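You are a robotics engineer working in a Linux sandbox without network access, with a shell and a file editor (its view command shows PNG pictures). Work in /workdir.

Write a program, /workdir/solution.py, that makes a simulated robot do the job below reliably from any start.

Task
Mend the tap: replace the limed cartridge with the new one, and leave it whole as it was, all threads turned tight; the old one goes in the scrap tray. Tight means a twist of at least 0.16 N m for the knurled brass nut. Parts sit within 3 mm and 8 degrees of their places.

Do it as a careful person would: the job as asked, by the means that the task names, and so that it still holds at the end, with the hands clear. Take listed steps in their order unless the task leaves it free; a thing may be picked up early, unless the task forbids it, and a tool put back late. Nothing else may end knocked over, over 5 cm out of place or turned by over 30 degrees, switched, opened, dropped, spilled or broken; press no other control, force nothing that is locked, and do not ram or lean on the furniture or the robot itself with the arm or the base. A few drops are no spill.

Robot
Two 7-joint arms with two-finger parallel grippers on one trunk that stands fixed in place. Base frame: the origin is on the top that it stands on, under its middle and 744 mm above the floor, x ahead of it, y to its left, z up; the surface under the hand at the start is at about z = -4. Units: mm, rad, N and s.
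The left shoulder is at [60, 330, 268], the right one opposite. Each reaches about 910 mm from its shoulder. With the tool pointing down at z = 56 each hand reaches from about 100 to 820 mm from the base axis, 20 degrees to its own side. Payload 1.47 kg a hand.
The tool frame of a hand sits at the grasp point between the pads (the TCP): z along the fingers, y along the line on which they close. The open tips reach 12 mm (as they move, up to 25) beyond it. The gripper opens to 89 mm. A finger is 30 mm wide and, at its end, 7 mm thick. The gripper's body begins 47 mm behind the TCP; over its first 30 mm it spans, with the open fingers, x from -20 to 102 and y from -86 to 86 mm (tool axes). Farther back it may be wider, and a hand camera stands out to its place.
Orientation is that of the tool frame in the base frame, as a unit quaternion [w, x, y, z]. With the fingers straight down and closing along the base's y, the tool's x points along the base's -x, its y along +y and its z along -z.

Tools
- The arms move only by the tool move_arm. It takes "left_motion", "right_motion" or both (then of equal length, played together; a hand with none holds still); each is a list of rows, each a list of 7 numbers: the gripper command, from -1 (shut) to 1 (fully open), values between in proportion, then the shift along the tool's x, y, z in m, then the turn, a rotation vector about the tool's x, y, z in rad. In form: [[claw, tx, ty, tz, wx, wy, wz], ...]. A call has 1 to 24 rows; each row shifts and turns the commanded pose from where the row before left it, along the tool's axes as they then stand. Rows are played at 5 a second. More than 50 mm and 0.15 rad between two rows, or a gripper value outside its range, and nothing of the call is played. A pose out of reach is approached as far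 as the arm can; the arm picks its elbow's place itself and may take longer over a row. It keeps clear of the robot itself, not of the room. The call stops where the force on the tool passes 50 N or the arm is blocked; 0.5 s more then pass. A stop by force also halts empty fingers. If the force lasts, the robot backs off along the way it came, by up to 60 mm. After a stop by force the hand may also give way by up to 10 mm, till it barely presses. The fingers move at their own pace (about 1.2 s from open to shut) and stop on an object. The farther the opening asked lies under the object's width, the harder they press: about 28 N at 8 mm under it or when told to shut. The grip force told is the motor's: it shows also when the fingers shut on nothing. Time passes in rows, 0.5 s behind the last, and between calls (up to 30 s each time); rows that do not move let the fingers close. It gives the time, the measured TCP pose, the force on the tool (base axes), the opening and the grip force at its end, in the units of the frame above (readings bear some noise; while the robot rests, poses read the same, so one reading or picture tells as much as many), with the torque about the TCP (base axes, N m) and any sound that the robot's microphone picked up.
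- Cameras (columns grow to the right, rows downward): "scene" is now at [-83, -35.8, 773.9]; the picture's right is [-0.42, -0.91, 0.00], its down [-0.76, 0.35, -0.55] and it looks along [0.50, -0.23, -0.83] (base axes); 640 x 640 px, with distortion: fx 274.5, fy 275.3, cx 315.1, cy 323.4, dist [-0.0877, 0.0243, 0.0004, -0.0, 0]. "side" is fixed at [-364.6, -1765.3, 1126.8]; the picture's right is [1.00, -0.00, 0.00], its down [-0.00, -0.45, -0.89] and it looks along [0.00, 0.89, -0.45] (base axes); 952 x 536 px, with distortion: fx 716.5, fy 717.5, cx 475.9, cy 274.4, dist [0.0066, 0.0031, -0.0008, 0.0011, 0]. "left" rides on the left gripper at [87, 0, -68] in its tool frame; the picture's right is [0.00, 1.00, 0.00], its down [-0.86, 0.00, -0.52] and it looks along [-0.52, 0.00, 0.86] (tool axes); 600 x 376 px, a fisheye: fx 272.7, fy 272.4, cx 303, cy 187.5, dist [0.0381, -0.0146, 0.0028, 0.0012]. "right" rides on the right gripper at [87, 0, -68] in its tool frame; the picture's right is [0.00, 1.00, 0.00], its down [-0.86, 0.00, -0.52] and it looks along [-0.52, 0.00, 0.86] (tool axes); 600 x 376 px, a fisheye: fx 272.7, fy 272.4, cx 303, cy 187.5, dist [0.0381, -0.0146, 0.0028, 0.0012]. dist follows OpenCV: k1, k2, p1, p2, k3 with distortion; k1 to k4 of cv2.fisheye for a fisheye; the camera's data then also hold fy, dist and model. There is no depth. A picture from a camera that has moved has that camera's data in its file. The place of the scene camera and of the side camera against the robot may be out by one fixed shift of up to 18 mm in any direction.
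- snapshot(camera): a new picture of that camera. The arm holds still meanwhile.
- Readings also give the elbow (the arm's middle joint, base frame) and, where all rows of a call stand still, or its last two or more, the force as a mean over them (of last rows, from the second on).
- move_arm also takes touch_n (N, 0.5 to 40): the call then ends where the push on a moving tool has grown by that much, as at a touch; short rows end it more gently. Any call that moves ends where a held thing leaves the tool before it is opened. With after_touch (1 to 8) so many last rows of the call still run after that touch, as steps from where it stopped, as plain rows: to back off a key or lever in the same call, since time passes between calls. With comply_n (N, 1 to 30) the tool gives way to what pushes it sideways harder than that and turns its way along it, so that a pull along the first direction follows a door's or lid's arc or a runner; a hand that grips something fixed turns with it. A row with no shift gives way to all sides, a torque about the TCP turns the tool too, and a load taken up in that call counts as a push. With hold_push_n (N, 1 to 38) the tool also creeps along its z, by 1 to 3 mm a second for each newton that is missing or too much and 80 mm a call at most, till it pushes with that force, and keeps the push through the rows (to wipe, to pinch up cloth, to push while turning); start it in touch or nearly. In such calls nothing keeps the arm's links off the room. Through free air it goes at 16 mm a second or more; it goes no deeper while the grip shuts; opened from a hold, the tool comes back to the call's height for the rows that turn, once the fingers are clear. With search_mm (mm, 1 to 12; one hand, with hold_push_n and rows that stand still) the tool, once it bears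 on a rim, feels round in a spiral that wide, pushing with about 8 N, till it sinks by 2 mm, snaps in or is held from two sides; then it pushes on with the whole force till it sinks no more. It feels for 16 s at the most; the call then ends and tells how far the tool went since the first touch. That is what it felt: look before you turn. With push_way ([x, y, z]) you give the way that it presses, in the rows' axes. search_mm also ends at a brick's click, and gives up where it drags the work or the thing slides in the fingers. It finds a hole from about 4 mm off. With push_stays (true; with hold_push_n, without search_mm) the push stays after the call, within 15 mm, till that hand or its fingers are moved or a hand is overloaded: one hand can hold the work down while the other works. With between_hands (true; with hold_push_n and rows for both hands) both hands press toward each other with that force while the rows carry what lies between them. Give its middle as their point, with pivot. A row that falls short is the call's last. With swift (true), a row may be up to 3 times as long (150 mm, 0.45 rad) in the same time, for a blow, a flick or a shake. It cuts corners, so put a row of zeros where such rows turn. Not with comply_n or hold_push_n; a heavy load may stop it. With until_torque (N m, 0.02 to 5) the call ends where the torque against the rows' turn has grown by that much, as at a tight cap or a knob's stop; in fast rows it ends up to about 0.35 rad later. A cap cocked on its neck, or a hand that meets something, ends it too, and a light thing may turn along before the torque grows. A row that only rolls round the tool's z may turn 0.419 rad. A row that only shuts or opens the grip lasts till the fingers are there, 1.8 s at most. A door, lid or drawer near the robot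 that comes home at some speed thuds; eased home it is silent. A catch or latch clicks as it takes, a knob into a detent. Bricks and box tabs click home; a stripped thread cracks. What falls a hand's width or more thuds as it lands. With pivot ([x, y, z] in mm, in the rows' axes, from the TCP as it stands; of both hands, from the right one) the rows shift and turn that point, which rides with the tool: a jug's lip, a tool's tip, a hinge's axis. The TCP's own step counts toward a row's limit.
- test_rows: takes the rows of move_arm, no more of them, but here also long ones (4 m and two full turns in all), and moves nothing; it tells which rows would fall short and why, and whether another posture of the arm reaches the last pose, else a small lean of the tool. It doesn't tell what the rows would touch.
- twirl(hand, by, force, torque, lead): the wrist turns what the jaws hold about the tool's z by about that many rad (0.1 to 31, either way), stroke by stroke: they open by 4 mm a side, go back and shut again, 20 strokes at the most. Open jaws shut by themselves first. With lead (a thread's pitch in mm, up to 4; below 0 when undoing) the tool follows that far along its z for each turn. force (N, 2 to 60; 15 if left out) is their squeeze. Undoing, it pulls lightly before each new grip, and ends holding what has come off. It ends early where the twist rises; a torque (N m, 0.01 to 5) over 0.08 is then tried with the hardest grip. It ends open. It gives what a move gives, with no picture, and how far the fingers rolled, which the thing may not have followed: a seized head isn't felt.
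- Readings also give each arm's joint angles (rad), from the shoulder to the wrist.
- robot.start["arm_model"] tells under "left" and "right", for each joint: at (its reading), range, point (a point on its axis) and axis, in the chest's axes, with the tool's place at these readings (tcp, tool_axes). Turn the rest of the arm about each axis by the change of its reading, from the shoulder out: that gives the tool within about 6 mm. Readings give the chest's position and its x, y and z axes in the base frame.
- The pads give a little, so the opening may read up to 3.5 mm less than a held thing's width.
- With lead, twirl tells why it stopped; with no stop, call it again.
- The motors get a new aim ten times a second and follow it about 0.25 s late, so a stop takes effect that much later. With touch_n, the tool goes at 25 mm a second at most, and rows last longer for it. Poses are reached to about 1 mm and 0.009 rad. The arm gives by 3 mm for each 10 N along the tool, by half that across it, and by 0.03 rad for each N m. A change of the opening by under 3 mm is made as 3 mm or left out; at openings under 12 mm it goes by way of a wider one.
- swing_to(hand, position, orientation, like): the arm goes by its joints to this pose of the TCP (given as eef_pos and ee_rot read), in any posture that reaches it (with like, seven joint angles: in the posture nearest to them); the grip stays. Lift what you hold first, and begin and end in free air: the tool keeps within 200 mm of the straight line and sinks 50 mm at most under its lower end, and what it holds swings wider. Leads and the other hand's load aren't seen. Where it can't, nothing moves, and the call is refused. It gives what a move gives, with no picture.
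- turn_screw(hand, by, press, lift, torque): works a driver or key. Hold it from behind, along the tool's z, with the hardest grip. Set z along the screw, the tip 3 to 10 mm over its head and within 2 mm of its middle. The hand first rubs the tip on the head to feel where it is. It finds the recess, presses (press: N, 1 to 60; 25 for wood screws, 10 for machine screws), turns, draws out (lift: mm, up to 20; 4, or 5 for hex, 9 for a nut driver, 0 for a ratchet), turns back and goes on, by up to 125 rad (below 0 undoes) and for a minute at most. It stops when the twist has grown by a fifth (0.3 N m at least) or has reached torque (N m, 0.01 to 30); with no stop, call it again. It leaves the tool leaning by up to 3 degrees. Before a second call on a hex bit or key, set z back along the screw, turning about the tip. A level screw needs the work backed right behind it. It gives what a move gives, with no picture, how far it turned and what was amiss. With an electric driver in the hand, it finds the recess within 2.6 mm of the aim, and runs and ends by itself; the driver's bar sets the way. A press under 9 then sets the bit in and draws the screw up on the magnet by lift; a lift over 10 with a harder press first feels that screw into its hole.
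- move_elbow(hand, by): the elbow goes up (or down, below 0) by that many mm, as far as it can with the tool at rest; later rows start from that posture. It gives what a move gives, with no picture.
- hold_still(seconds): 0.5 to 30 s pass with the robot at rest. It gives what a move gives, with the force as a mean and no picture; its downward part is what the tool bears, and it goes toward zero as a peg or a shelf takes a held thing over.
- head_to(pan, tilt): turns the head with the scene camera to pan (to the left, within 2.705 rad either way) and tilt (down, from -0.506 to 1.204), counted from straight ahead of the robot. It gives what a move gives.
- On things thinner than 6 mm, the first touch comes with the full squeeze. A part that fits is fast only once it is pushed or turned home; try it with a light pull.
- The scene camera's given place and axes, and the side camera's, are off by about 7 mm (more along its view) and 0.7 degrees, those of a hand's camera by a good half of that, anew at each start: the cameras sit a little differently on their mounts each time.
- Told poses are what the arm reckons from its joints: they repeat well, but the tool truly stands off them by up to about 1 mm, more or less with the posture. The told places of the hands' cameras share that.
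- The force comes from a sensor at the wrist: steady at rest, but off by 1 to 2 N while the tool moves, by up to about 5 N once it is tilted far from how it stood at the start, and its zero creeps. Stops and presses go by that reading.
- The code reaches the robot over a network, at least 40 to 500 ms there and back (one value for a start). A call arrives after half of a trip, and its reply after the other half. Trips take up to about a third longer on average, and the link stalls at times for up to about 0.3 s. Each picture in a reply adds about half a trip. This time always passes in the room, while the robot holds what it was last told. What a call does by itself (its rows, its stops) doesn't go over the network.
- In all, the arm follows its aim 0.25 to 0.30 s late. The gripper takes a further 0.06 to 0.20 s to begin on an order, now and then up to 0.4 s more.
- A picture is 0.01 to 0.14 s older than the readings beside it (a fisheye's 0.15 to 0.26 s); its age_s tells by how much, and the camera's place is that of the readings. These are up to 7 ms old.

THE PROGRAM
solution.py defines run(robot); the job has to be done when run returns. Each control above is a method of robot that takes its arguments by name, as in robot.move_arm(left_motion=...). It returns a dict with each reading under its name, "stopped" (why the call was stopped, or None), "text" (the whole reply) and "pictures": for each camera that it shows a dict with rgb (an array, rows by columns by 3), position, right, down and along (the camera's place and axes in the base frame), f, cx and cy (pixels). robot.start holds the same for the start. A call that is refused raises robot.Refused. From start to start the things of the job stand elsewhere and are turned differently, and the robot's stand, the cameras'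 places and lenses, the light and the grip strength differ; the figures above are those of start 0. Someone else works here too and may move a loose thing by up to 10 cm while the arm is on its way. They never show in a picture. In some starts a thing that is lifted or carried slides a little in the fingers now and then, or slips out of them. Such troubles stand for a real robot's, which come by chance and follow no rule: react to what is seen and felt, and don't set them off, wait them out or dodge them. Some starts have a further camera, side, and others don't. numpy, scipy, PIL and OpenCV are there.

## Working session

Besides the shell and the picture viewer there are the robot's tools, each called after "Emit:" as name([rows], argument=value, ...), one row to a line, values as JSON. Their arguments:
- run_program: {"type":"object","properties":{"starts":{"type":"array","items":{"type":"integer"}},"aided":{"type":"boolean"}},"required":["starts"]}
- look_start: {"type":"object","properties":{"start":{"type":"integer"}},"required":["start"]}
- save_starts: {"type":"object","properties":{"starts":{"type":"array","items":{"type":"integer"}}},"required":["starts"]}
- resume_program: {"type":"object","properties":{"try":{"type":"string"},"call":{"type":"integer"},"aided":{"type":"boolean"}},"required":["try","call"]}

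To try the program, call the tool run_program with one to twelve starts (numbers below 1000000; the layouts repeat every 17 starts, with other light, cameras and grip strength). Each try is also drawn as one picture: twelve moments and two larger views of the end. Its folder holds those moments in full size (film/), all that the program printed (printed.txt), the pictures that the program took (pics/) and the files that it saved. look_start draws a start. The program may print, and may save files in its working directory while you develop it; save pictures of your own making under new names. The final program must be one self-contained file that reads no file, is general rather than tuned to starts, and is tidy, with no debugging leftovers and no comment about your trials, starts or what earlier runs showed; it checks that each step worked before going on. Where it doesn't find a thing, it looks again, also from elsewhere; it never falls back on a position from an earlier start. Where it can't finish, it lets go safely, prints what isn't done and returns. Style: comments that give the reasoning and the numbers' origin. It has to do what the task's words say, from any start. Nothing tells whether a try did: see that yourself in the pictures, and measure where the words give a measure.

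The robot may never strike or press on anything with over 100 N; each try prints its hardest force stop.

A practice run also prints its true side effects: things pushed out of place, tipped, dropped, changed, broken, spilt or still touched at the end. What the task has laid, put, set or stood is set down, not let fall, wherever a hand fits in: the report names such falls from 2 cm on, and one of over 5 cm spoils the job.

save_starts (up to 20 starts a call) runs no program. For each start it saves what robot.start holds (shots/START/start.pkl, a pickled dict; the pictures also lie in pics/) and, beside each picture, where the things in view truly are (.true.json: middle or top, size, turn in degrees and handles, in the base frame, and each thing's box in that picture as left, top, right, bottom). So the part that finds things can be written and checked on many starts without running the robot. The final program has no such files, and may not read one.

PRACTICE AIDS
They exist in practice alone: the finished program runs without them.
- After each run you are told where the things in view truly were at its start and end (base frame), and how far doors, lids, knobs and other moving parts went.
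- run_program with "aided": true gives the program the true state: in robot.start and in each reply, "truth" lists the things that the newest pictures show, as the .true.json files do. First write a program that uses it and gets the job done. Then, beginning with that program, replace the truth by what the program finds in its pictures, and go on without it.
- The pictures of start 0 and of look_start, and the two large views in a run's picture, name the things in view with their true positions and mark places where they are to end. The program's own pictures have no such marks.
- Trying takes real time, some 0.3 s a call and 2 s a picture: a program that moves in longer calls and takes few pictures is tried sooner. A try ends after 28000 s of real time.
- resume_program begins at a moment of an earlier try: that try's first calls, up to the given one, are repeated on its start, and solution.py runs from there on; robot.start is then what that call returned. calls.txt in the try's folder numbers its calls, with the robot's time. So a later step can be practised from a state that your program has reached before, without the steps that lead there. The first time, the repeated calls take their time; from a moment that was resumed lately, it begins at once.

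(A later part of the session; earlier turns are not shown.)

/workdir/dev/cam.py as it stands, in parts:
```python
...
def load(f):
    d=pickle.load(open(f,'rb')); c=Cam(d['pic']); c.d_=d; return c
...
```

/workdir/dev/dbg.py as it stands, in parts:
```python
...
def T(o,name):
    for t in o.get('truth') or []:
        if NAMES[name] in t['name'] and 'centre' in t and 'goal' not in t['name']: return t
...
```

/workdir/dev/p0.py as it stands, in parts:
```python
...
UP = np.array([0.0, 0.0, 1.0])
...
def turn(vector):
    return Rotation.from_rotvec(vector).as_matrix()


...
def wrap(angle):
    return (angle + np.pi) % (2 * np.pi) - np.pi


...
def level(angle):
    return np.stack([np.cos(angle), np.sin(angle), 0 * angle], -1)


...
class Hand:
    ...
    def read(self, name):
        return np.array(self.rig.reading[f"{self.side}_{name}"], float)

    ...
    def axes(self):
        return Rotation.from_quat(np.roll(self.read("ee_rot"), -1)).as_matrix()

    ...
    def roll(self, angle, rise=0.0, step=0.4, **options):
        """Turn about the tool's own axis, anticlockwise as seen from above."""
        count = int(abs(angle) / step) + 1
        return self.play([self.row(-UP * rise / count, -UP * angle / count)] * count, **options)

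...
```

Emit:
run_program(starts=[1,3,4,5,6,7,8,9,10,13,14,15], aided=true)

```text
start 1: the program ran to its end; ended at 361 s after 249 calls; force stops 0; side effects: none; picture: runs/015_start1/film.png
truly, at the start (base frame, mm): new cartridge middle [391.0, -274.0, 48.0], turned -57.0 degrees; chrome tap cover middle [249.0, -154.0, 101.0], turned -80.0 degrees; black tap lever middle [220.0, -159.0, 141.0], turned -80.0 degrees; scrap tray top [283.0, -296.0, 12.0], turned -89.0 degrees; basin tap body middle [225.0, -158.0, 50.0], turned -80.0 degrees; tap leaflet middle [542.0, -179.0, 129.0], turned -74.0 degrees; tap work board middle [259.0, -152.0, 9.0], turned -80.0 degrees; scrap tray middle [283.0, -296.0, 21.0], turned -89.0 degrees
truly, at the end (base frame, mm): new cartridge middle [249.0, -154.0, 108.0], turned 43.0 degrees; red pressure ring middle [249.0, -154.0, 108.0], turned -125.0 degrees; knurled brass nut middle [295.0, -22.0, 26.0], turned 49.0 degrees; chrome tap cover middle [270.0, 113.0, 30.0], turned -74.0 degrees; black tap lever middle [216.0, 24.0, 17.0], turned -83.0 degrees; limed cartridge middle [298.0, -293.0, 52.0], turned 88.0 degrees; scrap tray top [283.0, -296.0, 12.0], turned -89.0 degrees; basin tap body middle [225.0, -159.0, 50.0], turned -80.0 degrees; tap work board middle [259.0, -152.0, 9.0], turned -80.0 degrees; scrap tray middle [283.0, -296.0, 21.0], turned -89.0 degrees; tap leaflet middle [542.0, -179.0, 129.0], turned -74.0 degrees; facial steamer plug middle [392.0, 737.0, 211.0], turned -80.0 degrees; facial steamer cord middle [331.0, 723.0, 116.0]; facial steamer middle [204.0, 753.0, 225.0], turned -80.0 degrees

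start 3: the program ran to its end; ended at 592 s after 374 calls; force stops 0; side effects: none; picture: runs/015_start3/film.png
truly, at the start (base frame, mm): new cartridge middle [410.0, 58.0, 47.0], turned 126.0 degrees; chrome tap cover middle [403.0, 175.0, 100.0], turned -145.0 degrees; black tap lever middle [386.0, 199.0, 140.0], turned -145.0 degrees; scrap tray top [239.0, 122.0, 12.0], turned -145.0 degrees; basin tap body middle [389.0, 196.0, 50.0], turned -145.0 degrees; tap leaflet middle [603.0, -20.0, 128.0], turned -142.0 degrees; tap work board middle [409.0, 167.0, 9.0], turned -145.0 degrees; scrap tray middle [239.0, 122.0, 20.0], turned -145.0 degrees
truly, at the end (base frame, mm): new cartridge middle [403.0, 175.0, 107.0], turned -171.0 degrees; chrome tap cover middle [403.0, 175.0, 100.0], turned -143.0 degrees; black tap lever middle [386.0, 199.0, 140.0], turned -144.0 degrees; limed cartridge middle [248.0, 112.0, 51.0], turned 75.0 degrees; scrap tray top [240.0, 122.0, 12.0], turned -145.0 degrees; basin tap body middle [389.0, 196.0, 50.0], turned -145.0 degrees; tap work board middle [409.0, 167.0, 9.0], turned -145.0 degrees; scrap tray middle [240.0, 122.0, 20.0], turned -145.0 degrees; tap leaflet middle [603.0, -20.0, 128.0], turned -142.0 degrees

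start 4: the program ran to its end; ended at 218 s after 120 calls; force stops 0; side effects: none; picture: runs/015_start4/film.png
truly, at the start (base frame, mm): new cartridge middle [384.0, 1.0, 47.0], turned -158.0 degrees; chrome tap cover middle [296.0, -18.0, 100.0], turned -80.0 degrees; black tap lever middle [267.0, -23.0, 140.0], turned -80.0 degrees; scrap tray top [288.0, -159.0, 12.0], turned 2.0 degrees; scrap tray middle [288.0, -159.0, 21.0], turned 2.0 degrees; tap leaflet middle [574.0, 65.0, 129.0], turned -82.0 degrees; basin tap body middle [271.0, -22.0, 50.0], turned -80.0 degrees; tap work board middle [306.0, -16.0, 9.0], turned -80.0 degrees
truly, at the end (base frame, mm): new cartridge middle [384.0, 1.0, 47.0], turned -158.0 degrees; red pressure ring middle [281.0, 250.0, 14.0], turned -125.0 degrees; knurled brass nut middle [191.0, 85.0, 26.0], turned 8.0 degrees; chrome tap cover middle [388.0, -266.0, 30.0], turned -54.0 degrees; black tap lever middle [261.0, 160.0, 17.0], turned -82.0 degrees; limed cartridge middle [295.0, -18.0, 107.0], turned -80.0 degrees; scrap tray top [288.0, -159.0, 12.0], turned 2.0 degrees; basin tap body middle [271.0, -23.0, 50.0], turned -80.0 degrees; tap work board middle [306.0, -16.0, 9.0], turned -80.0 degrees; scrap tray middle [288.0, -159.0, 21.0], turned 2.0 degrees; tap leaflet middle [574.0, 65.0, 129.0], turned -82.0 degrees

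start 5: the program ran to its end; ended at 625 s after 368 calls; force stops 0; side effects: none; picture: runs/015_start5/film.png
truly, at the start (base frame, mm): new cartridge middle [402.0, -18.0, 49.0], turned -74.0 degrees; chrome tap cover middle [249.0, -1.0, 102.0], turned -58.0 degrees; black tap lever middle [224.0, -16.0, 142.0], turned -58.0 degrees; scrap tray top [294.0, -167.0, 14.0], turned -58.0 degrees; tap leaflet middle [515.0, 124.0, 130.0], turned -61.0 degrees; scrap tray middle [294.0, -167.0, 22.0], turned -58.0 degrees; basin tap body middle [228.0, -14.0, 52.0], turned -58.0 degrees; tap work board middle [258.0, 5.0, 11.0], turned -58.0 degrees
truly, at the end (base frame, mm): new cartridge middle [249.0, 0.0, 109.0], turned -117.0 degrees; chrome tap cover middle [249.0, 0.0, 102.0], turned -67.0 degrees; black tap lever middle [225.0, -17.0, 142.0], turned -55.0 degrees; limed cartridge middle [306.0, -159.0, 53.0], turned 162.0 degrees; scrap tray top [294.0, -167.0, 14.0], turned -58.0 degrees; basin tap body middle [228.0, -14.0, 52.0], turned -58.0 degrees; tap work board middle [258.0, 5.0, 11.0], turned -58.0 degrees; scrap tray middle [294.0, -167.0, 22.0], turned -58.0 degrees; tap leaflet middle [515.0, 124.0, 130.0], turned -61.0 degrees

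start 6: the program ran to its end; ended at 597 s after 371 calls; force stops 0; side effects: none; picture: runs/015_start6/film.png
truly, at the start (base frame, mm): new cartridge middle [418.0, 70.0, 43.0], turned -25.0 degrees; chrome tap cover middle [367.0, 163.0, 96.0], turned -149.0 degrees; black tap lever middle [352.0, 188.0, 136.0], turned -149.0 degrees; scrap tray top [198.0, 79.0, 8.0], turned -177.0 degrees; tap leaflet middle [538.0, -74.0, 125.0], turned -144.0 degrees; basin tap body middle [354.0, 184.0, 46.0], turned -149.0 degrees; tap work board middle [372.0, 154.0, 5.0], turned -149.0 degrees; scrap tray middle [198.0, 79.0, 16.0], turned -177.0 degrees
truly, at the end (base frame, mm): new cartridge middle [367.0, 163.0, 103.0], turned 38.0 degrees; chrome tap cover middle [367.0, 163.0, 96.0], turned 175.0 degrees; black tap lever middle [351.0, 188.0, 136.0], turned -148.0 degrees; limed cartridge middle [205.0, 67.0, 47.0], turned 36.0 degrees; scrap tray top [198.0, 79.0, 8.0], turned -177.0 degrees; basin tap body middle [354.0, 184.0, 46.0], turned -149.0 degrees; tap work board middle [372.0, 154.0, 5.0], turned -149.0 degrees; scrap tray middle [198.0, 79.0, 16.0], turned -177.0 degrees; tap leaflet middle [538.0, -74.0, 125.0], turned -144.0 degrees

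start 7: the program ran to its end; ended at 578 s after 376 calls; force stops 0; side effects: none; picture: runs/015_start7/film.png
truly, at the start (base frame, mm): new cartridge middle [627.0, 165.0, 46.0], turned 12.0 degrees; chrome tap cover middle [532.0, 24.0, 99.0], turned 3.0 degrees; black tap lever middle [534.0, -5.0, 139.0], turned 3.0 degrees; scrap tray top [699.0, -18.0, 11.0], turned 3.0 degrees; basin tap body middle [533.0, -1.0, 49.0], turned 3.0 degrees; tap leaflet middle [594.0, 323.0, 128.0], turned 5.0 degrees; tap work board middle [532.0, 34.0, 8.0], turned 3.0 degrees; scrap tray middle [699.0, -18.0, 19.0], turned 3.0 degrees
truly, at the end (base frame, mm): new cartridge middle [533.0, 24.0, 106.0], turned 0.0 degrees; chrome tap cover middle [533.0, 24.0, 99.0], turned -7.0 degrees; black tap lever middle [534.0, -5.0, 139.0], turned 3.0 degrees; limed cartridge middle [688.0, -10.0, 50.0], turned -133.0 degrees; scrap tray top [700.0, -18.0, 11.0], turned 3.0 degrees; basin tap body middle [534.0, 0.0, 49.0], turned 3.0 degrees; tap work board middle [532.0, 34.0, 8.0], turned 3.0 degrees; scrap tray middle [700.0, -18.0, 19.0], turned 3.0 degrees; tap leaflet middle [594.0, 323.0, 128.0], turned 5.0 degrees

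start 8: the program ran to its end; ended at 617 s after 368 calls; force stops 0; side effects: none; picture: runs/015_start8/film.png
truly, at the start (base frame, mm): new cartridge middle [390.0, -303.0, 47.0], turned -137.0 degrees; chrome tap cover middle [268.0, -191.0, 100.0], turned -91.0 degrees; black tap lever middle [239.0, -191.0, 140.0], turned -91.0 degrees; scrap tray top [216.0, -355.0, 12.0], turned -91.0 degrees; scrap tray middle [216.0, -355.0, 20.0], turned -91.0 degrees; basin tap body middle [244.0, -191.0, 50.0], turned -91.0 degrees; tap leaflet middle [572.0, -84.0, 128.0], turned -92.0 degrees; tap work board middle [278.0, -191.0, 9.0], turned -91.0 degrees
truly, at the end (base frame, mm): new cartridge middle [269.0, -191.0, 107.0], turned -175.0 degrees; chrome tap cover middle [268.0, -191.0, 100.0], turned -127.0 degrees; black tap lever middle [239.0, -190.0, 140.0], turned -92.0 degrees; limed cartridge middle [224.0, -355.0, 51.0], turned 85.0 degrees; scrap tray top [216.0, -355.0, 12.0], turned -91.0 degrees; basin tap body middle [244.0, -191.0, 50.0], turned -91.0 degrees; tap work board middle [279.0, -191.0, 9.0], turned -91.0 degrees; scrap tray middle [216.0, -355.0, 20.0], turned -91.0 degrees; water jug middle [172.0, 630.0, 168.0], turned -71.0 degrees; tap leaflet middle [572.0, -84.0, 128.0], turned -92.0 degrees; facial steamer middle [403.0, 707.0, 225.0], turned -91.0 degrees; facial steamer plug middle [585.0, 654.0, 211.0], turned -91.0 degrees; facial steamer cord middle [522.0, 652.0, 115.0]
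truly, parts that move: steamer switch turns from 0 (shut) to 16 (open) degrees: -0 at the start, -0 to -0 on the way, -0 at the end

start 9: the program ran to its end; ended at 570 s after 382 calls; force stops 0; side effects: none; picture: runs/015_start9/film.png
truly, at the start (base frame, mm): new cartridge middle [425.0, 31.0, 43.0], turned -111.0 degrees; chrome tap cover middle [425.0, 193.0, 96.0], turned -147.0 degrees; black tap lever middle [409.0, 217.0, 136.0], turned -147.0 degrees; scrap tray top [288.0, 171.0, 8.0], turned 114.0 degrees; tap leaflet middle [534.0, -89.0, 124.0], turned -149.0 degrees; basin tap body middle [411.0, 213.0, 46.0], turned -147.0 degrees; tap work board middle [430.0, 184.0, 5.0], turned -147.0 degrees; scrap tray middle [288.0, 171.0, 16.0], turned 114.0 degrees
truly, at the end (base frame, mm): new cartridge middle [425.0, 193.0, 103.0], turned -159.0 degrees; chrome tap cover middle [425.0, 193.0, 96.0], turned -170.0 degrees; black tap lever middle [409.0, 217.0, 136.0], turned -147.0 degrees; limed cartridge middle [300.0, 164.0, 47.0], turned 86.0 degrees; scrap tray top [289.0, 171.0, 8.0], turned 114.0 degrees; basin tap body middle [412.0, 213.0, 46.0], turned -147.0 degrees; tap work board middle [431.0, 184.0, 5.0], turned -147.0 degrees; scrap tray middle [289.0, 171.0, 16.0], turned 114.0 degrees; tap leaflet middle [534.0, -89.0, 124.0], turned -149.0 degrees

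start 10: the program ran to its end; ended at 656 s after 380 calls; force stops 0; side effects: none; picture: runs/015_start10/film.png
truly, at the start (base frame, mm): new cartridge middle [321.0, -57.0, 47.0], turned 17.0 degrees; chrome tap cover middle [233.0, -93.0, 100.0], turned -86.0 degrees; black tap lever middle [203.0, -95.0, 140.0], turned -86.0 degrees; scrap tray top [259.0, -255.0, 12.0], turned -88.0 degrees; tap leaflet middle [532.0, -151.0, 129.0], turned -83.0 degrees; scrap tray middle [259.0, -255.0, 20.0], turned -88.0 degrees; basin tap body middle [208.0, -95.0, 50.0], turned -86.0 degrees; tap work board middle [242.0, -93.0, 9.0], turned -86.0 degrees
truly, at the end (base frame, mm): new cartridge middle [232.0, -93.0, 107.0], turned -4.0 degrees; chrome tap cover middle [232.0, -93.0, 100.0], turned -157.0 degrees; black tap lever middle [203.0, -95.0, 140.0], turned -85.0 degrees; limed cartridge middle [274.0, -250.0, 51.0], turned 99.0 degrees; scrap tray top [259.0, -255.0, 12.0], turned -88.0 degrees; basin tap body middle [208.0, -94.0, 50.0], turned -86.0 degrees; tap work board middle [243.0, -92.0, 9.0], turned -86.0 degrees; scrap tray middle [259.0, -255.0, 20.0], turned -88.0 degrees; tap leaflet middle [532.0, -151.0, 129.0], turned -83.0 degrees

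start 13: the program ran to its end; ended at 682 s after 383 calls; force stops 0; side effects: none; picture: runs/015_start13/film.png
truly, at the start (base frame, mm): new cartridge middle [345.0, -184.0, 43.0], turned 82.0 degrees; chrome tap cover middle [257.0, -84.0, 96.0], turned -85.0 degrees; black tap lever middle [228.0, -87.0, 136.0], turned -85.0 degrees; scrap tray top [248.0, -228.0, 7.0], turned 21.0 degrees; basin tap body middle [233.0, -86.0, 45.0], turned -85.0 degrees; tap leaflet middle [540.0, -80.0, 124.0], turned -88.0 degrees; tap work board middle [267.0, -84.0, 4.0], turned -85.0 degrees
truly, at the end (base frame, mm): new cartridge middle [257.0, -84.0, 103.0], turned 77.0 degrees; chrome tap cover middle [258.0, -84.0, 96.0], turned -155.0 degrees; black tap lever middle [228.0, -86.0, 136.0], turned -87.0 degrees; limed cartridge middle [262.0, -220.0, 47.0], turned 137.0 degrees; scrap tray top [248.0, -227.0, 7.0], turned 21.0 degrees; basin tap body middle [233.0, -86.0, 45.0], turned -85.0 degrees; tap work board middle [267.0, -83.0, 4.0], turned -85.0 degrees; scrap tray middle [248.0, -227.0, 16.0], turned 21.0 degrees; tap leaflet middle [540.0, -80.0, 124.0], turned -88.0 degrees

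start 14: the program ran to its end; ended at 168 s after 97 calls; force stops 0; side effects: none; picture: runs/015_start14/film.png
truly, at the start (base frame, mm): new cartridge middle [368.0, 18.0, 46.0], turned 176.0 degrees; chrome tap cover middle [377.0, 167.0, 99.0], turned -137.0 degrees; black tap lever middle [357.0, 189.0, 139.0], turned -137.0 degrees; scrap tray top [251.0, 66.0, 11.0], turned -10.0 degrees; tap leaflet middle [553.0, -47.0, 127.0], turned -140.0 degrees; basin tap body middle [361.0, 186.0, 49.0], turned -137.0 degrees; tap work board middle [384.0, 160.0, 8.0], turned -137.0 degrees; scrap tray middle [251.0, 66.0, 19.0], turned -10.0 degrees
truly, at the end (base frame, mm): new cartridge middle [368.0, 18.0, 46.0], turned 176.0 degrees; red pressure ring middle [377.0, 168.0, 106.0], turned -137.0 degrees; knurled brass nut middle [412.0, 319.0, 25.0], turned 7.0 degrees; chrome tap cover middle [613.0, 296.0, 29.0], turned -124.0 degrees; black tap lever middle [509.0, 294.0, 16.0], turned -143.0 degrees; limed cartridge middle [377.0, 168.0, 106.0], turned -137.0 degrees; scrap tray top [251.0, 66.0, 11.0], turned -10.0 degrees; basin tap body middle [360.0, 186.0, 49.0], turned -137.0 degrees; tap work board middle [384.0, 160.0, 8.0], turned -137.0 degrees; scrap tray middle [251.0, 66.0, 19.0], turned -10.0 degrees; tap leaflet middle [553.0, -47.0, 127.0], turned -140.0 degrees

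start 15: the program ran to its end; ended at 643 s after 369 calls; force stops 0; side effects: none; picture: runs/015_start15/film.png
truly, at the start (base frame, mm): new cartridge middle [509.0, 227.0, 48.0], turned -102.0 degrees; chrome tap cover middle [415.0, 200.0, 101.0], turned -140.0 degrees; black tap lever middle [396.0, 223.0, 141.0], turned -140.0 degrees; scrap tray top [256.0, 133.0, 13.0], turned -140.0 degrees; tap leaflet middle [533.0, -46.0, 130.0], turned -143.0 degrees; basin tap body middle [399.0, 219.0, 51.0], turned -140.0 degrees; scrap tray middle [256.0, 133.0, 21.0], turned -140.0 degrees; tap work board middle [422.0, 192.0, 10.0], turned -140.0 degrees
truly, at the end (base frame, mm): new cartridge middle [415.0, 200.0, 108.0], turned -138.0 degrees; chrome tap cover middle [415.0, 200.0, 101.0], turned 154.0 degrees; black tap lever middle [591.0, 296.0, 18.0], turned -100.0 degrees; limed cartridge middle [268.0, 124.0, 52.0], turned 53.0 degrees; scrap tray top [256.0, 133.0, 13.0], turned -140.0 degrees; basin tap body middle [400.0, 219.0, 51.0], turned -141.0 degrees; tap work board middle [422.0, 192.0, 10.0], turned -140.0 degrees; scrap tray middle [256.0, 133.0, 21.0], turned -140.0 degrees; tap leaflet middle [533.0, -46.0, 130.0], turned -143.0 degrees
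```

```bash
cd /workdir; cat > dev/sum.py <<'E'
import sys,glob,re
for d in sorted(glob.glob(f'/workdir/runs/{sys.argv[1]}_start*'),key=lambda d:int(d.split('start')[1])):
    L=[l for l in open(d+'/printed.txt').read().split('\n') if l]
    print('==',d.split('/')[-1],[l[:150] for l in L if l.startswith(('Not done','ALLDONE','Trace'))])
    for l in L:
        t=re.search(r' t ([\d.]+)',l); t=t.group(1) if t else ''
        if l.startswith('FOUND') and float(l.split('moved ')[1].split()[0])>3: print('   ',l)
        if 'EVENT' in l and not ('pop' in l or 'snap' in l): print('    EVENT',t,l[l.rfind('['):][:130])
        if l.startswith('RETRY'): print('   ',l[:150])
    print('    gaps',[(l.split()[1][:3],l.split('gap ')[1].split()[0]) for l in L if l.startswith('TOUCH')].__repr__().replace("'",'').replace(', ',' '),'home',[l.split(' t ')[0].split()[-1] for l in L if l.startswith('HOME')].__repr__().replace("'",''))
    prev=None; out=[]
    for l in L:
        m=re.match(r'\s*(carry|off|grip|down) t ([\d.]+).* w ([\d.]+) +\| (\w+).*? y(\S+) t(\d+) in \[(.*?)\]',l)
        if m:
            v=[float(x) for x in m.group(7).split(',')]
            if prev and prev[0]==m.group(4) and m.group(1) in('carry','down') and max(abs(a-b) for a,b in zip(v,prev[1]))>1.9: out.append(f'{m.group(4)} t{m.group(2)} {prev[1]}->{v} tilt {m.group(6)} w {m.group(3)}')
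            prev=(m.group(4),v)
    for o in out: print('    SLIDE',o)
E
python3 dev/sum.py 015
```

```text
== 015_start1 ['Not done: the nut slipped out of the fingers']
    EVENT 353.2 ['stopped in row 5 (right hand): the held thing left the tool; the commanded pose is now the']
    gaps [(new 21.1) (rin 0.4)] home [-0.1, -0.4]
    SLIDE nut t354.3 [-0.2, 0.1, 11.3]->[-1.6, 3.1, 163.1] tilt 0 w 0.0
== 015_start3 ['ALLDONE']
    FOUND lever moved 4.0 tilt 13 550.6
    gaps [(new 18.9) (rin 0.4) (nut 5.6) (cov 1.8) (lev 3.8)] home [0.0, -0.2, 0.2, 0.3, 0.1]
== 015_start4 ['Not done: the right arm does not reach [316. 250. 187.]']
    EVENT 212.1 ['heard: thud']
    gaps [] home []
== 015_start5 ['ALLDONE']
    FOUND lever moved 4.0 tilt 13 577.9
    gaps [(new 21.2) (rin 0.7) (nut 6.2) (cov 1.3) (lev 1.3)] home [-0.5, -0.4, 0.1, 0.0, -0.3]
== 015_start6 ['ALLDONE']
    FOUND lever moved 4.0 tilt 13 546.4
    gaps [(new 21.7) (rin 0.1) (nut 6.5) (cov 1.1) (lev 16.6) (lev 1.6)] home [0.0, 0.0, 0.4, 0.0, 0.0]
== 015_start7 ['ALLDONE']
    FOUND lever moved 4.0 tilt 13 539.5
    gaps [(new 19.5) (rin -0.5) (nut 5.9) (cov 0.9) (lev 1.6)] home [-0.4, -0.4, 0.2, 0.0, -0.2]
== 015_start8 ['ALLDONE']
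    FOUND lever moved 4.0 tilt 13 571.1
    gaps [(new 21.7) (rin 0.1) (nut 8.6) (cov 1.7) (lev 1.8)] home [0.1, -0.3, 0.3, -1.0, 0.1]
== 015_start9 ['ALLDONE']
    FOUND lever moved 4.0 tilt 13 526.6
    gaps [(new 21.0) (rin 1.0) (nut 6.1) (cov 2.1) (lev 1.5)] home [-0.4, -0.6, 0.0, 0.4, 0.0]
== 015_start10 ['ALLDONE']
    FOUND lever moved 4.0 tilt 13 605.7
    gaps [(new 21.1) (rin -0.5) (nut 6.8) (cov 2.2) (lev 1.0)] home [0.2, -0.2, 0.7, 0.4, 0.1]
== 015_start13 ['ALLDONE']
    EVENT 615.3 ['stopped in row 1 (right hand): the held thing left the tool; the commanded pose is now the']
    FOUND lever moved 4.0 tilt 13 626.6
    gaps [(new 19.2) (rin 0.4) (nut 6.3) (cov 2.7) (lev 15.5) (lev 1.6)] home [-0.3, -0.2, 0.3, -0.6, 0.1]
== 015_start14 ['Not done: the nut slipped out of the fingers']
    EVENT 162.6 ['heard: thud']
    gaps [] home []
== 015_start15 ['Not done: the lever slipped out of the fingers']
    EVENT 613.9 ['stopped in row 1 (left hand): the held thing left the tool; the commanded pose is now the ']
    FOUND lever moved 4.0 tilt 13 622.0
    EVENT 634.5 ['stopped in row 5 (left hand): the held thing left the tool; the commanded pose is now the ']
    gaps [(new 22.4) (rin -0.3) (nut 8.3) (cov 1.3)] home [0.0, -0.1, 0.6, -1.2]
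    SLIDE lever t635.7 [-29.4, 0.5, 14.9]->[-42.0, -0.4, 165.4] tilt 13 w 0.0
```

```bash
cd /workdir && for s in 1 4 14 15; do echo == $s; grep -v '^$' runs/015_start$s/printed.txt | grep -v ^END | tail -7 | cut -c1-270; done
```

```text
== 1
HOME ring -0.4 t 328.7 r [249.0, -153.9, 138.6] yaw -92 F [-0.8, -1.6, 4.5] M [0.08, 0.02, 0.02] w 21.8  | ring [249.0, -154.0, 108.0] y-125.0 t0 in [-0.1, -0.0, 30.6] []
FOUND nut moved 1.0 tilt 0 336.9
grip t 344.9 r [295.7, -25.2, 37.7] yaw -94 F [0.0, -0.1, 0.6] M [0.06, -0.02, 0.01] w 46.6  | nut [295.0, -25.0, 26.0] y53.0 t0 in [0.1, -0.7, 11.7] []
grip t 351.6 r [294.8, -25.1, 37.3] yaw -4 F [-0.2, -0.1, 0.4] M [0.06, -0.05, 0.0] w 46.6  | nut [295.0, -25.0, 26.0] y53.0 t0 in [-0.2, 0.1, 11.3] []
  EVENT t 353.2 r [294.3, -25.2, 145.3] yaw -4 F [0.2, -0.7, -0.3] M [0.16, 0.01, 0.01] w 27.8  ['stopped in row 5 (right hand): the held thing left the tool; the commanded pose is now the']
 carry t 354.3 r [293.8, -25.3, 189.1] yaw -4 F [0.1, -0.4, 0.1] M [0.1, 0.01, 0.01] w 0.0  | nut [295.0, -22.0, 26.0] y49.0 t0 in [-1.6, 3.1, 163.1] []
Not done: the nut slipped out of the fingers
== 4
 carry t 180.9 r [191.2, 85.9, 188.4] yaw -85 F [0.1, 0.1, -0.8] M [0.01, 0.02, 0.0] w 46.9  | nut [191.0, 86.0, 178.0] y8.0 t0 in [0.2, -0.2, 10.4] []
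 carry t 182.8 r [190.5, 85.7, 54.7] yaw -85 F [0.0, 0.3, -0.6] M [0.0, -0.01, 0.0] w 46.9  | nut [191.0, 86.0, 44.0] y8.0 t0 in [0.2, 0.5, 10.7] []
down t 186.1 r [190.9, 85.1, 36.6] yaw -85 F [0.2, -0.5, 0.6] M [0.02, 0.01, 0.0] w 46.9  | nut [191.0, 85.0, 26.0] y8.0 t0 in [-0.2, 0.1, 10.6] []
seize t 200.1 r [294.9, -18.4, 128.4] yaw -105 F [0.0, 0.0, 0.2] M [0.03, -0.02, 0.01] w 28.7  []
off t 203.2 r [294.8, -17.7, 187.1] yaw -105 F [0.0, 0.1, 0.0] M [0.03, -0.03, -0.01] w 28.7  | body [271.0, -23.0, 50.0] y-80.0 t0 in [-11.3, -21.5, 137.1] []
Not done: the right arm does not reach [316. 250. 187.]
  EVENT t 212.1 r [315.7, 242.8, 186.8] yaw -102 F [0.6, 0.3, 0.1] M [-0.01, 0.05, 0.0] w 88.4  ['heard: thud']
== 14
stroke t 142.2 l [376.3, 167.8, 114.0] yaw -81 F [3.8, -1.4, -6.9] M [-0.18, 0.01, 0.0] w 46.4  []
seize t 151.1 l [376.9, 167.6, 113.2] yaw 27 F [0.1, -0.4, -0.2] M [-0.11, 0.08, 0.01] w 46.8  []
stroke t 155.3 l [376.3, 167.4, 117.1] yaw -81 F [0.0, -0.2, -1.0] M [-0.12, 0.05, 0.0] w 46.8  []
off t 159.3 l [376.3, 167.3, 187.9] yaw -81 F [-0.1, -0.5, -0.7] M [-0.07, 0.03, 0.0] w 46.8  | body [360.0, 186.0, 49.0] y-137.0 t0 in [21.0, -13.2, 138.9] []
  EVENT t 162.6 l [406.9, 312.3, 187.3] yaw -138 F [0.1, -0.2, -0.1] M [-0.13, 0.05, 0.02] w 40.6  ['heard: thud']
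 carry t 162.6 l [406.9, 312.3, 187.3] yaw -138 F [0.1, -0.2, -0.1] M [-0.13, 0.05, 0.02] w 40.6  | nut [412.0, 319.0, 25.0] y7.0 t0 in [9.0, -1.6, 162.3] ['heard: thud']
Not done: the nut slipped out of the fingers
== 15
HOME cover -1.2 t 611.8 l [415.7, 198.5, 146.8] yaw -155 F [-4.3, 0.1, 17.2] M [0.08, 0.23, 0.01] w 35.6  | cover [415.0, 200.0, 101.0] y154.0 t0 in [-0.1, -1.9, 45.8] ['heard: snap']
  EVENT t 613.9 l [414.8, 199.9, 148.5] yaw -155 F [0.1, -0.1, 0.1] M [0.0, 0.08, -0.01] w 28.0  ['stopped in row 1 (left hand): the held thing left the tool; the commanded pose is now the ']
FOUND lever moved 4.0 tilt 13 622.0
grip t 632.1 l [594.5, 294.9, 39.2] yaw 165 F [-0.1, 0.0, 0.2] M [0.01, 0.05, -0.01] w 32.0  | lever [570.0, 301.0, 18.0] y-104.0 t13 in [-29.4, 0.5, 14.9] []
  EVENT t 634.5 l [595.6, 295.1, 181.2] yaw 165 F [-0.2, 0.0, 0.0] M [-0.01, 0.05, 0.0] w 0.0  ['stopped in row 5 (left hand): the held thing left the tool; the commanded pose is now the ']
 carry t 635.7 l [594.2, 294.8, 188.6] yaw 165 F [-0.2, -0.2, -0.2] M [0.01, 0.05, 0.0] w 0.0  | lever [591.0, 296.0, 18.0] y-100.0 t13 in [-42.0, -0.4, 165.4] []
Not done: the lever slipped out of the fingers
```

```bash
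cd /workdir && cat > dev/mp.py <<'E'
import sys,cv2,numpy as np,pickle
# montage of pkl pictures: mp.py out cols scale [crop=..] files
out,cols,sc=sys.argv[1],int(sys.argv[2]),float(sys.argv[3]); fs=sys.argv[4:]; crop=None
if '=' in fs[0]: crop=list(map(int,fs[0][5:].split(','))); fs=fs[1:]
ims=[]
for f in fs:
    i=pickle.load(open(f,'rb'))['pic']['rgb'][:,:,::-1]
    if crop: i=i[crop[1]:crop[3],crop[0]:crop[2]]
    i=cv2.resize(np.ascontiguousarray(i[::-1,::-1]),None,fx=sc,fy=sc,interpolation=cv2.INTER_CUBIC if sc>1 else cv2.INTER_AREA)
    cv2.putText(i,f.split('start')[1][:-4][:22],(2,11),0,0.4,(0,255,255),1); ims.append(i)
while len(ims)%cols: ims.append(ims[0]*0)
cv2.imwrite(out,np.vstack([np.hstack(ims[r:r+cols]) for r in range(0,len(ims),cols)]))
E
f=""; for p in lever cover nut ring new; do for s in 3 5 6 7 8 9 10 13; do f="$f $(ls runs/015_start$s/*find_$p.pkl | head -1)"; done; done; python3 dev/mp.py /tmp/a.png 8 1.25 crop=223,15,383,195 $f
```

```text
(no output)
```

View /tmp/a.png

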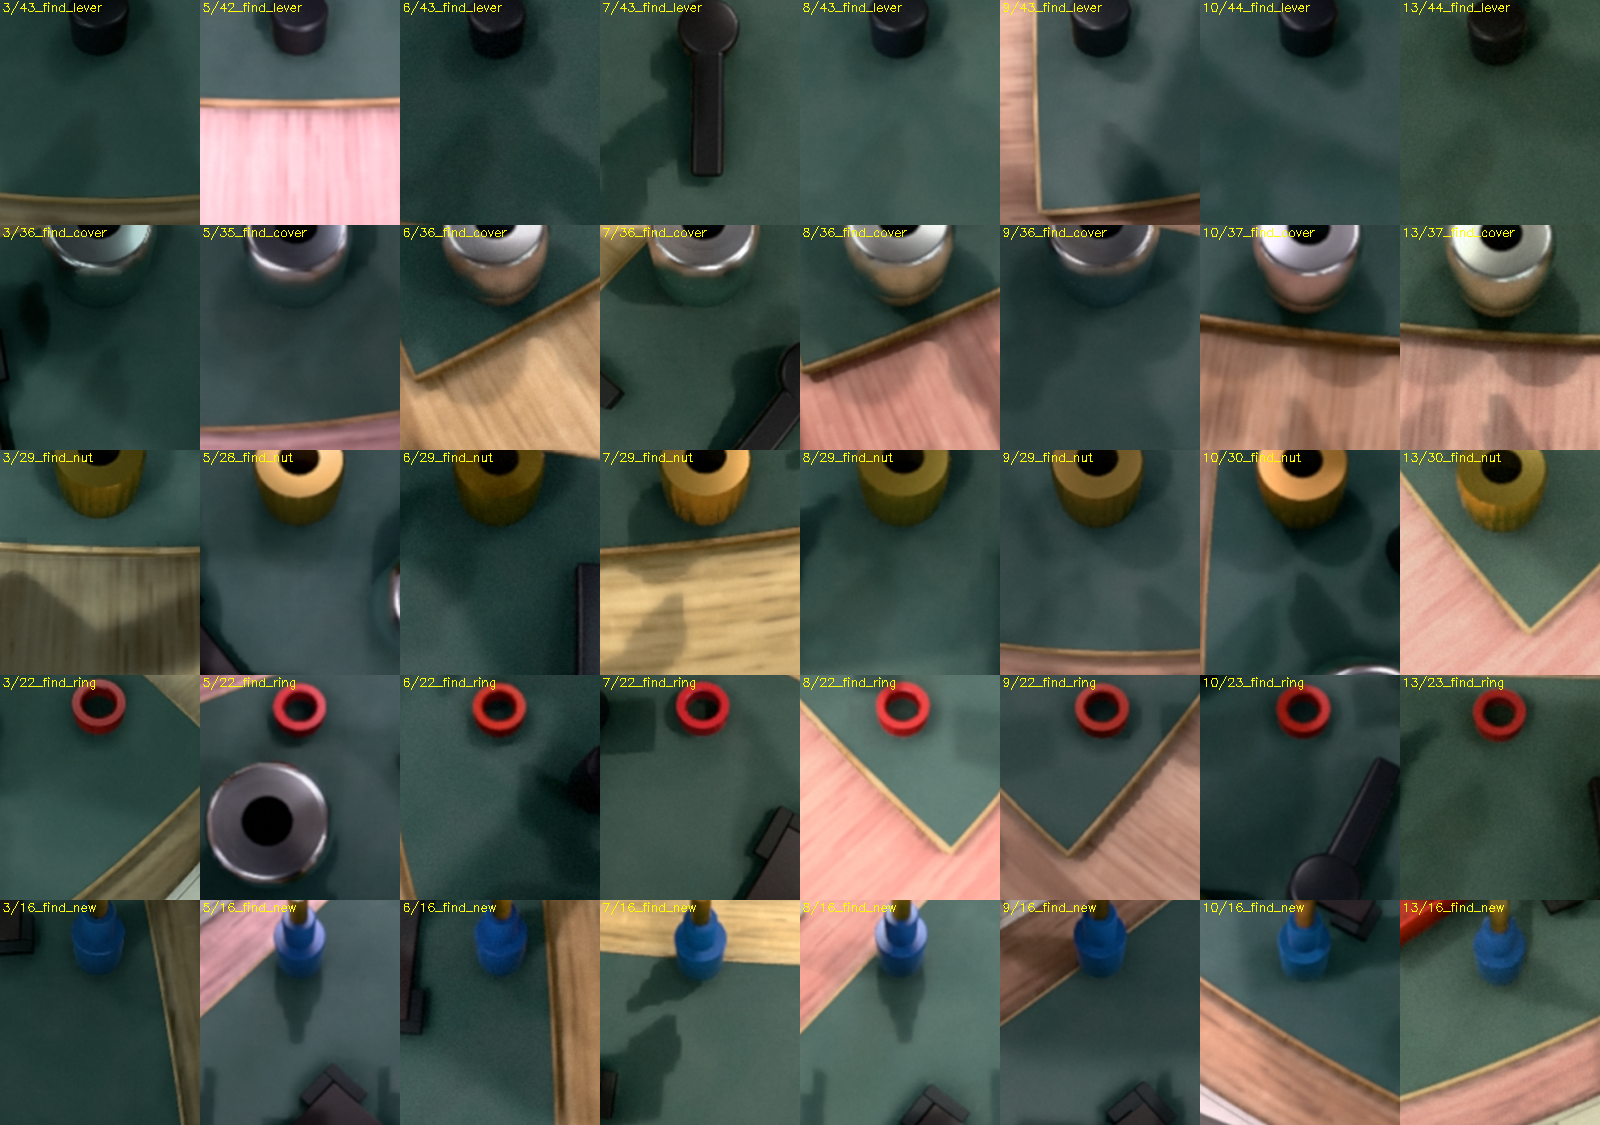

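```bash
cd /workdir && cat > dev/p1a.py <<'E'
# ---------------------------------------------------------------- cameras and the board

MAT = np.array([298.0, 128.0])   # half length and half width of the board's green mat
TAP_OFF = 10.0                   # the tap's nest is this far from the mat's middle, spoutward


class View:
    """A picture with its camera."""

    def __init__(self, picture, mount=None):
        self.picture = picture
        self.rgb = cv2.GaussianBlur(np.float32(picture["rgb"]), (0, 0), 0.7)
        self.remount(np.zeros(6) if mount is None else mount)

    def remount(self, mount):
        """Correct the told pose by a turn and a shift, both in the camera's own axes."""
        told = np.array([self.picture[name] for name in ("right", "down", "along")], float).T
        self.axes = told @ turn(mount[:3])
        self.pos = np.array(self.picture["position"], float) + told @ mount[3:]

    def project(self, points):
        lens, k = self.picture, self.picture["dist"]
        local = (points - self.pos) @ self.axes
        radius = norm(local[..., :2], axis=-1) + 1e-9
        angle = np.arctan2(radius, local[..., 2])
        if lens["model"] == "fisheye":
            bent = angle * np.polyval([*k[3::-1], 1], angle ** 2)
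        else:
            bent = np.tan(np.minimum(angle, 1.2))
            bent = bent * np.polyval([k[4], k[1], k[0], 1], bent ** 2)
        return local[..., :2] * (bent / radius)[..., None] * [lens["f"], lens["fy"]] + [lens["cx"], lens["cy"]]

    def sample(self, pixels, image=None):
        """Values of the picture, or of an image made from it, at pixels; 0 outside."""
        image = self.rgb if image is None else image
        spots = np.float32(pixels).reshape(-1, 2)
        rows = np.resize(spots, (len(spots) // 1024 + 1, 1024, 2))   # remap wants a short grid
        values = cv2.remap(image, rows, None, cv2.INTER_LINEAR)
        return values.reshape(-1, *image.shape[2:])[:len(spots)].reshape(pixels.shape[:-1] + image.shape[2:])


def is_mat(rgb):
    """The mat is a dark green in any light: more green than red, and not blue."""
    red, green, blue = np.moveaxis(rgb, -1, 0)
    return (green > 1.1 * red + 2) & (green > 0.82 * blue) & (green < 175) & (red < 130)


def find_mat(views):
    """Middle and heading of the mat to about a cm, by laying its outline over a map of green."""
    cell = 6.0
    ticks = np.arange(-110, 111) * cell
    size = tuple(int(2 * half / cell) for half in MAT)
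    wider = tuple(cells + 10 for cells in size)
    best = (-1.0, None, None)
    for facing in np.arange(0, np.pi, 0.035):
        grid = [400, 0, 7] + ticks[:, None, None] * level(facing) + ticks[:, None] * level(facing + np.pi / 2)
        green = np.float32(np.any([is_mat(view.sample(view.project(grid))) for view in views], axis=0))
        inside, with_rim = (cv2.boxFilter(green, -1, box, normalize=False, borderType=cv2.BORDER_CONSTANT)
                            for box in (size, wider))
        merit = (inside - 2 * (with_rim - inside)) / np.prod(size)
        if merit.max() > best[0]:
            best = (merit.max(), grid[np.unravel_index(merit.argmax(), merit.shape)], facing)
    return best


def mat_rim(middle, facing):
    """Points along the mat's rim, and the way out from each."""
    back, left = level(facing), level(facing + np.pi / 2)
    rim = [(middle + out * depth + along * run, out)
           for sign in (-1, 1)
           for out, depth, along, half in ((sign * back, MAT[1], left, MAT[0]), (sign * left, MAT[0], back, MAT[1]))
           for run in np.arange(8 - half, half - 4, 8)]
    return map(np.array, zip(*rim))


def peak_offset(values, index):
    """Where between its samples each row of values peaks, by a parabola through three."""
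    rows, index = np.arange(len(values)), np.clip(index, 1, values.shape[1] - 2)
    before, peak, after = (values[rows, index + step] for step in (-1, 0, 1))
    return index + np.clip((after - before) / (2 * (2 * peak - before - after) + 1e-6), -1, 1)


def rim_edges(view, points, outward, reach):
    """Look across the mat's expected rim for the step from green to brighter wood."""
    pixels = view.project(points)
    along = view.project(points + np.cross(outward, UP)) - pixels
    normal = along[:, ::-1] * [1, -1] / norm(along, axis=1, keepdims=True)
    normal *= np.sign(np.sum(normal * (view.project(points + outward) - pixels), axis=1, keepdims=True))
    steps = np.arange(-reach - 4, reach + 5)
    line = view.sample(pixels[:, None] + steps[:, None] * normal[:, None])
    green, red = is_mat(line), line[..., 0]
    rise = red[:, 5:-3] - red[:, 3:-5]
    edge = (green[:, :-8] & green[:, 1:-7] & ~green[:, 6:-2] & ~green[:, 8:]
            & (rise > 10) & (rise >= np.roll(rise, -1, axis=1)) & (red[:, 5:-3] > 1.5 * red[:, :-8]))
    offset = peak_offset(rise, edge.argmax(axis=1)) - reach
    return edge.any(axis=1), pixels + offset[:, None] * normal, normal


def calibrate(views, middle, facing, height_known=False):
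    """Fit the mat's pose and the hand camera's mount to the rim in views from several sides.

    Returns the mat's middle and heading, the mount, and how many rim points fit within a pixel.
    """
    guess = np.array([*np.zeros(6), *middle, facing])
    # How far each may be off: the mount by the data sheet, the mat by the first look at it.
    spread = np.array([0.01] * 3 + [4.0] * 3 + [30, 30, 0.05 if height_known else 8, 0.1])
    state = guess
    for reach in (30, 16, 8, 4, 3):
        points, outward = mat_rim(state[6:9], state[9])
        for view in views:
            view.remount(state[:6])
        edges = [rim_edges(view, points, outward, reach) for view in views]

        def misses(trial):
            rim, _ = mat_rim(trial[6:9], trial[9])
            parts = []
            for view, (seen, pixels, normal) in zip(views, edges):
                view.remount(trial[:6])
                parts.append(np.sum((view.project(rim) - pixels) * normal, axis=1)[seen])
            return np.concatenate(parts + [(trial - guess) / spread])

        fit = least_squares(misses, state, x_scale=spread, loss="cauchy", f_scale=reach / 6)
        state = fit.x
    calibrate.res = fit.fun #D
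    return state[6:9], state[9], state[:6], np.sum(abs(fit.fun) < 1)


E
cat > dev/lib.py <<'E'
import glob,pickle,re,time,json,os
for f in ('p0','p1a','p1b','p2'):
    if os.path.exists(f'/workdir/dev/{f}.py'): exec(open(f'/workdir/dev/{f}.py').read())
exec(open('/workdir/dev/dbg.py').read())
np.set_printoptions(suppress=True,linewidth=200,precision=2)
def ld(f): return pickle.load(open(f,'rb'))
def start_truth(s):
    tr=[]
    for f in glob.glob(f'/workdir/shots/{s}/**/*.true.json',recursive=True):
        j=json.load(open(f)); tr+=j if isinstance(j,list) else j.get('things',[])
    return {'truth':tr}
E
cat > /tmp/c1.py <<'E'
exec(open('/workdir/dev/lib.py').read())
for s in range(17):
    d=ld(f'/workdir/shots/{s}/start.pkl'); c=T(start_truth(s),'cover'); a=np.radians(c['yaw']+90); mid=np.array(c['centre'])-UP*92+level(a)*10
    t=time.time(); m,p,f=find_mat([View(d['pictures']['scene'])]); t=time.time()-t
    x=f'{s} merit {m:.2f} err {(p-mid).round(0)} {np.degrees(wrap(2*(f-a))/2):.1f} {t:.1f}s'
    fs=sorted(glob.glob(f'/workdir/runs/015_start{s}/*cal.pkl'))
    if fs:
        V=[View(ld(g)['pic']) for g in fs]; t=time.time(); p,f,mo,n=calibrate(V,p,f); r=calibrate.res
        x+=f' | cal {p-mid} {np.degrees(wrap(2*(f-a))/2):.1f} mount {np.degrees(mo[:3])} {mo[3:]} n {n}/{len(r)} rms {r[abs(r)<1].std():.2f} {time.time()-t:.1f}s'
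    print(x)
E
python3 /tmp/c1.py
```

```text
0 merit 0.70 err [-10.  17.  -1.] 0.0 0.3s
1 merit 0.64 err [  7. -18.  -2.] 0.0 0.3s | cal [ 1.58  0.24 -4.35] 0.4 mount [ 0.07 -0.14 -0.1 ] [ 1.35 -0.21 -5.77] n 538/571 rms 0.38 0.3s
2 merit 0.70 err [ 6. 11.  1.] 0.0 0.3s
3 merit 0.77 err [-12.  10.  -1.] 1.3 0.3s | cal [ 1.12  0.34 -1.57] -0.2 mount [-0.19  0.03  0.04] [-0.19 -3.63 -0.22] n 532/541 rms 0.37 0.2s
4 merit 0.75 err [-9. 16. -1.] 0.0 0.3s | cal [-0.09  0.16 -2.73] 0.0 mount [ 0.2  -0.1  -0.04] [ 0.08  0.49 -0.58] n 583/584 rms 0.34 0.2s
5 merit 0.75 err [ 1.  6. -3.] 0.1 0.3s | cal [ 1.12 -0.41 -8.2 ] 0.0 mount [0.49 0.21 0.23] [-1.34 -0.42 -1.78] n 489/501 rms 0.31 0.2s
6 merit 0.71 err [12.  6.  3.] 1.3 0.3s | cal [ 1.55  0.17 -5.77] 0.1 mount [-0.38 -0.32 -0.03] [ 0.29 -3.52 -0.95] n 571/584 rms 0.40 0.2s
7 merit 0.73 err [11.  2.  0.] -0.8 0.3s | cal [ 0.75 -0.47  0.29] -1.1 mount [-0.08  0.1   0.17] [ 2.23 -1.21 -3.59] n 562/569 rms 0.39 0.3s
8 merit 0.63 err [-4. -1. -1.] 1.0 0.3s | cal [ 0.3   0.36 -3.98] -0.3 mount [-0.65  0.   -0.06] [ 0.38 -3.9  -1.07] n 492/526 rms 0.37 0.2s
9 merit 0.75 err [ 0. -9.  3.] -0.7 0.3s | cal [ 1.87 -0.44  0.99] 0.4 mount [-0.29  0.48  0.16] [-0.42  0.14 -0.54] n 461/516 rms 0.41 0.3s
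10 merit 0.68 err [31.  5. -1.] 0.0 0.3s | cal [-2.07  0.9  -6.46] -0.8 mount [-0.45  0.13  0.02] [ 2.27 -0.84 -0.38] n 508/583 rms 0.39 0.3s
11 merit 0.77 err [10.  1.  0.] 0.0 0.3s
12 merit 0.67 err [-8.  9. -2.] 0.5 0.3s
13 merit 0.74 err [-3. -4.  3.] 1.0 0.3s | cal [ 0.36  0.42 -9.98] -0.1 mount [0.24 0.06 0.08] [-1.22  1.78  0.46] n 534/590 rms 0.31 0.2s
14 merit 0.76 err [3. 7. 0.] -0.6 0.3s | cal [-1.17 -0.31 -3.71] -0.1 mount [ 0.22  0.02 -0.  ] [-0.19 -0.07 -0.75] n 564/575 rms 0.32 0.2s
15 merit 0.76 err [-13.  20.  -2.] 0.3 0.3s | cal [ 0.03 -0.8  -5.02] -0.9 mount [ 0.49 -0.08 -0.06] [2.22 4.4  0.31] n 533/541 rms 0.40 0.2s
16 merit 0.72 err [ 5. 11. -1.] -1.0 0.4s
```

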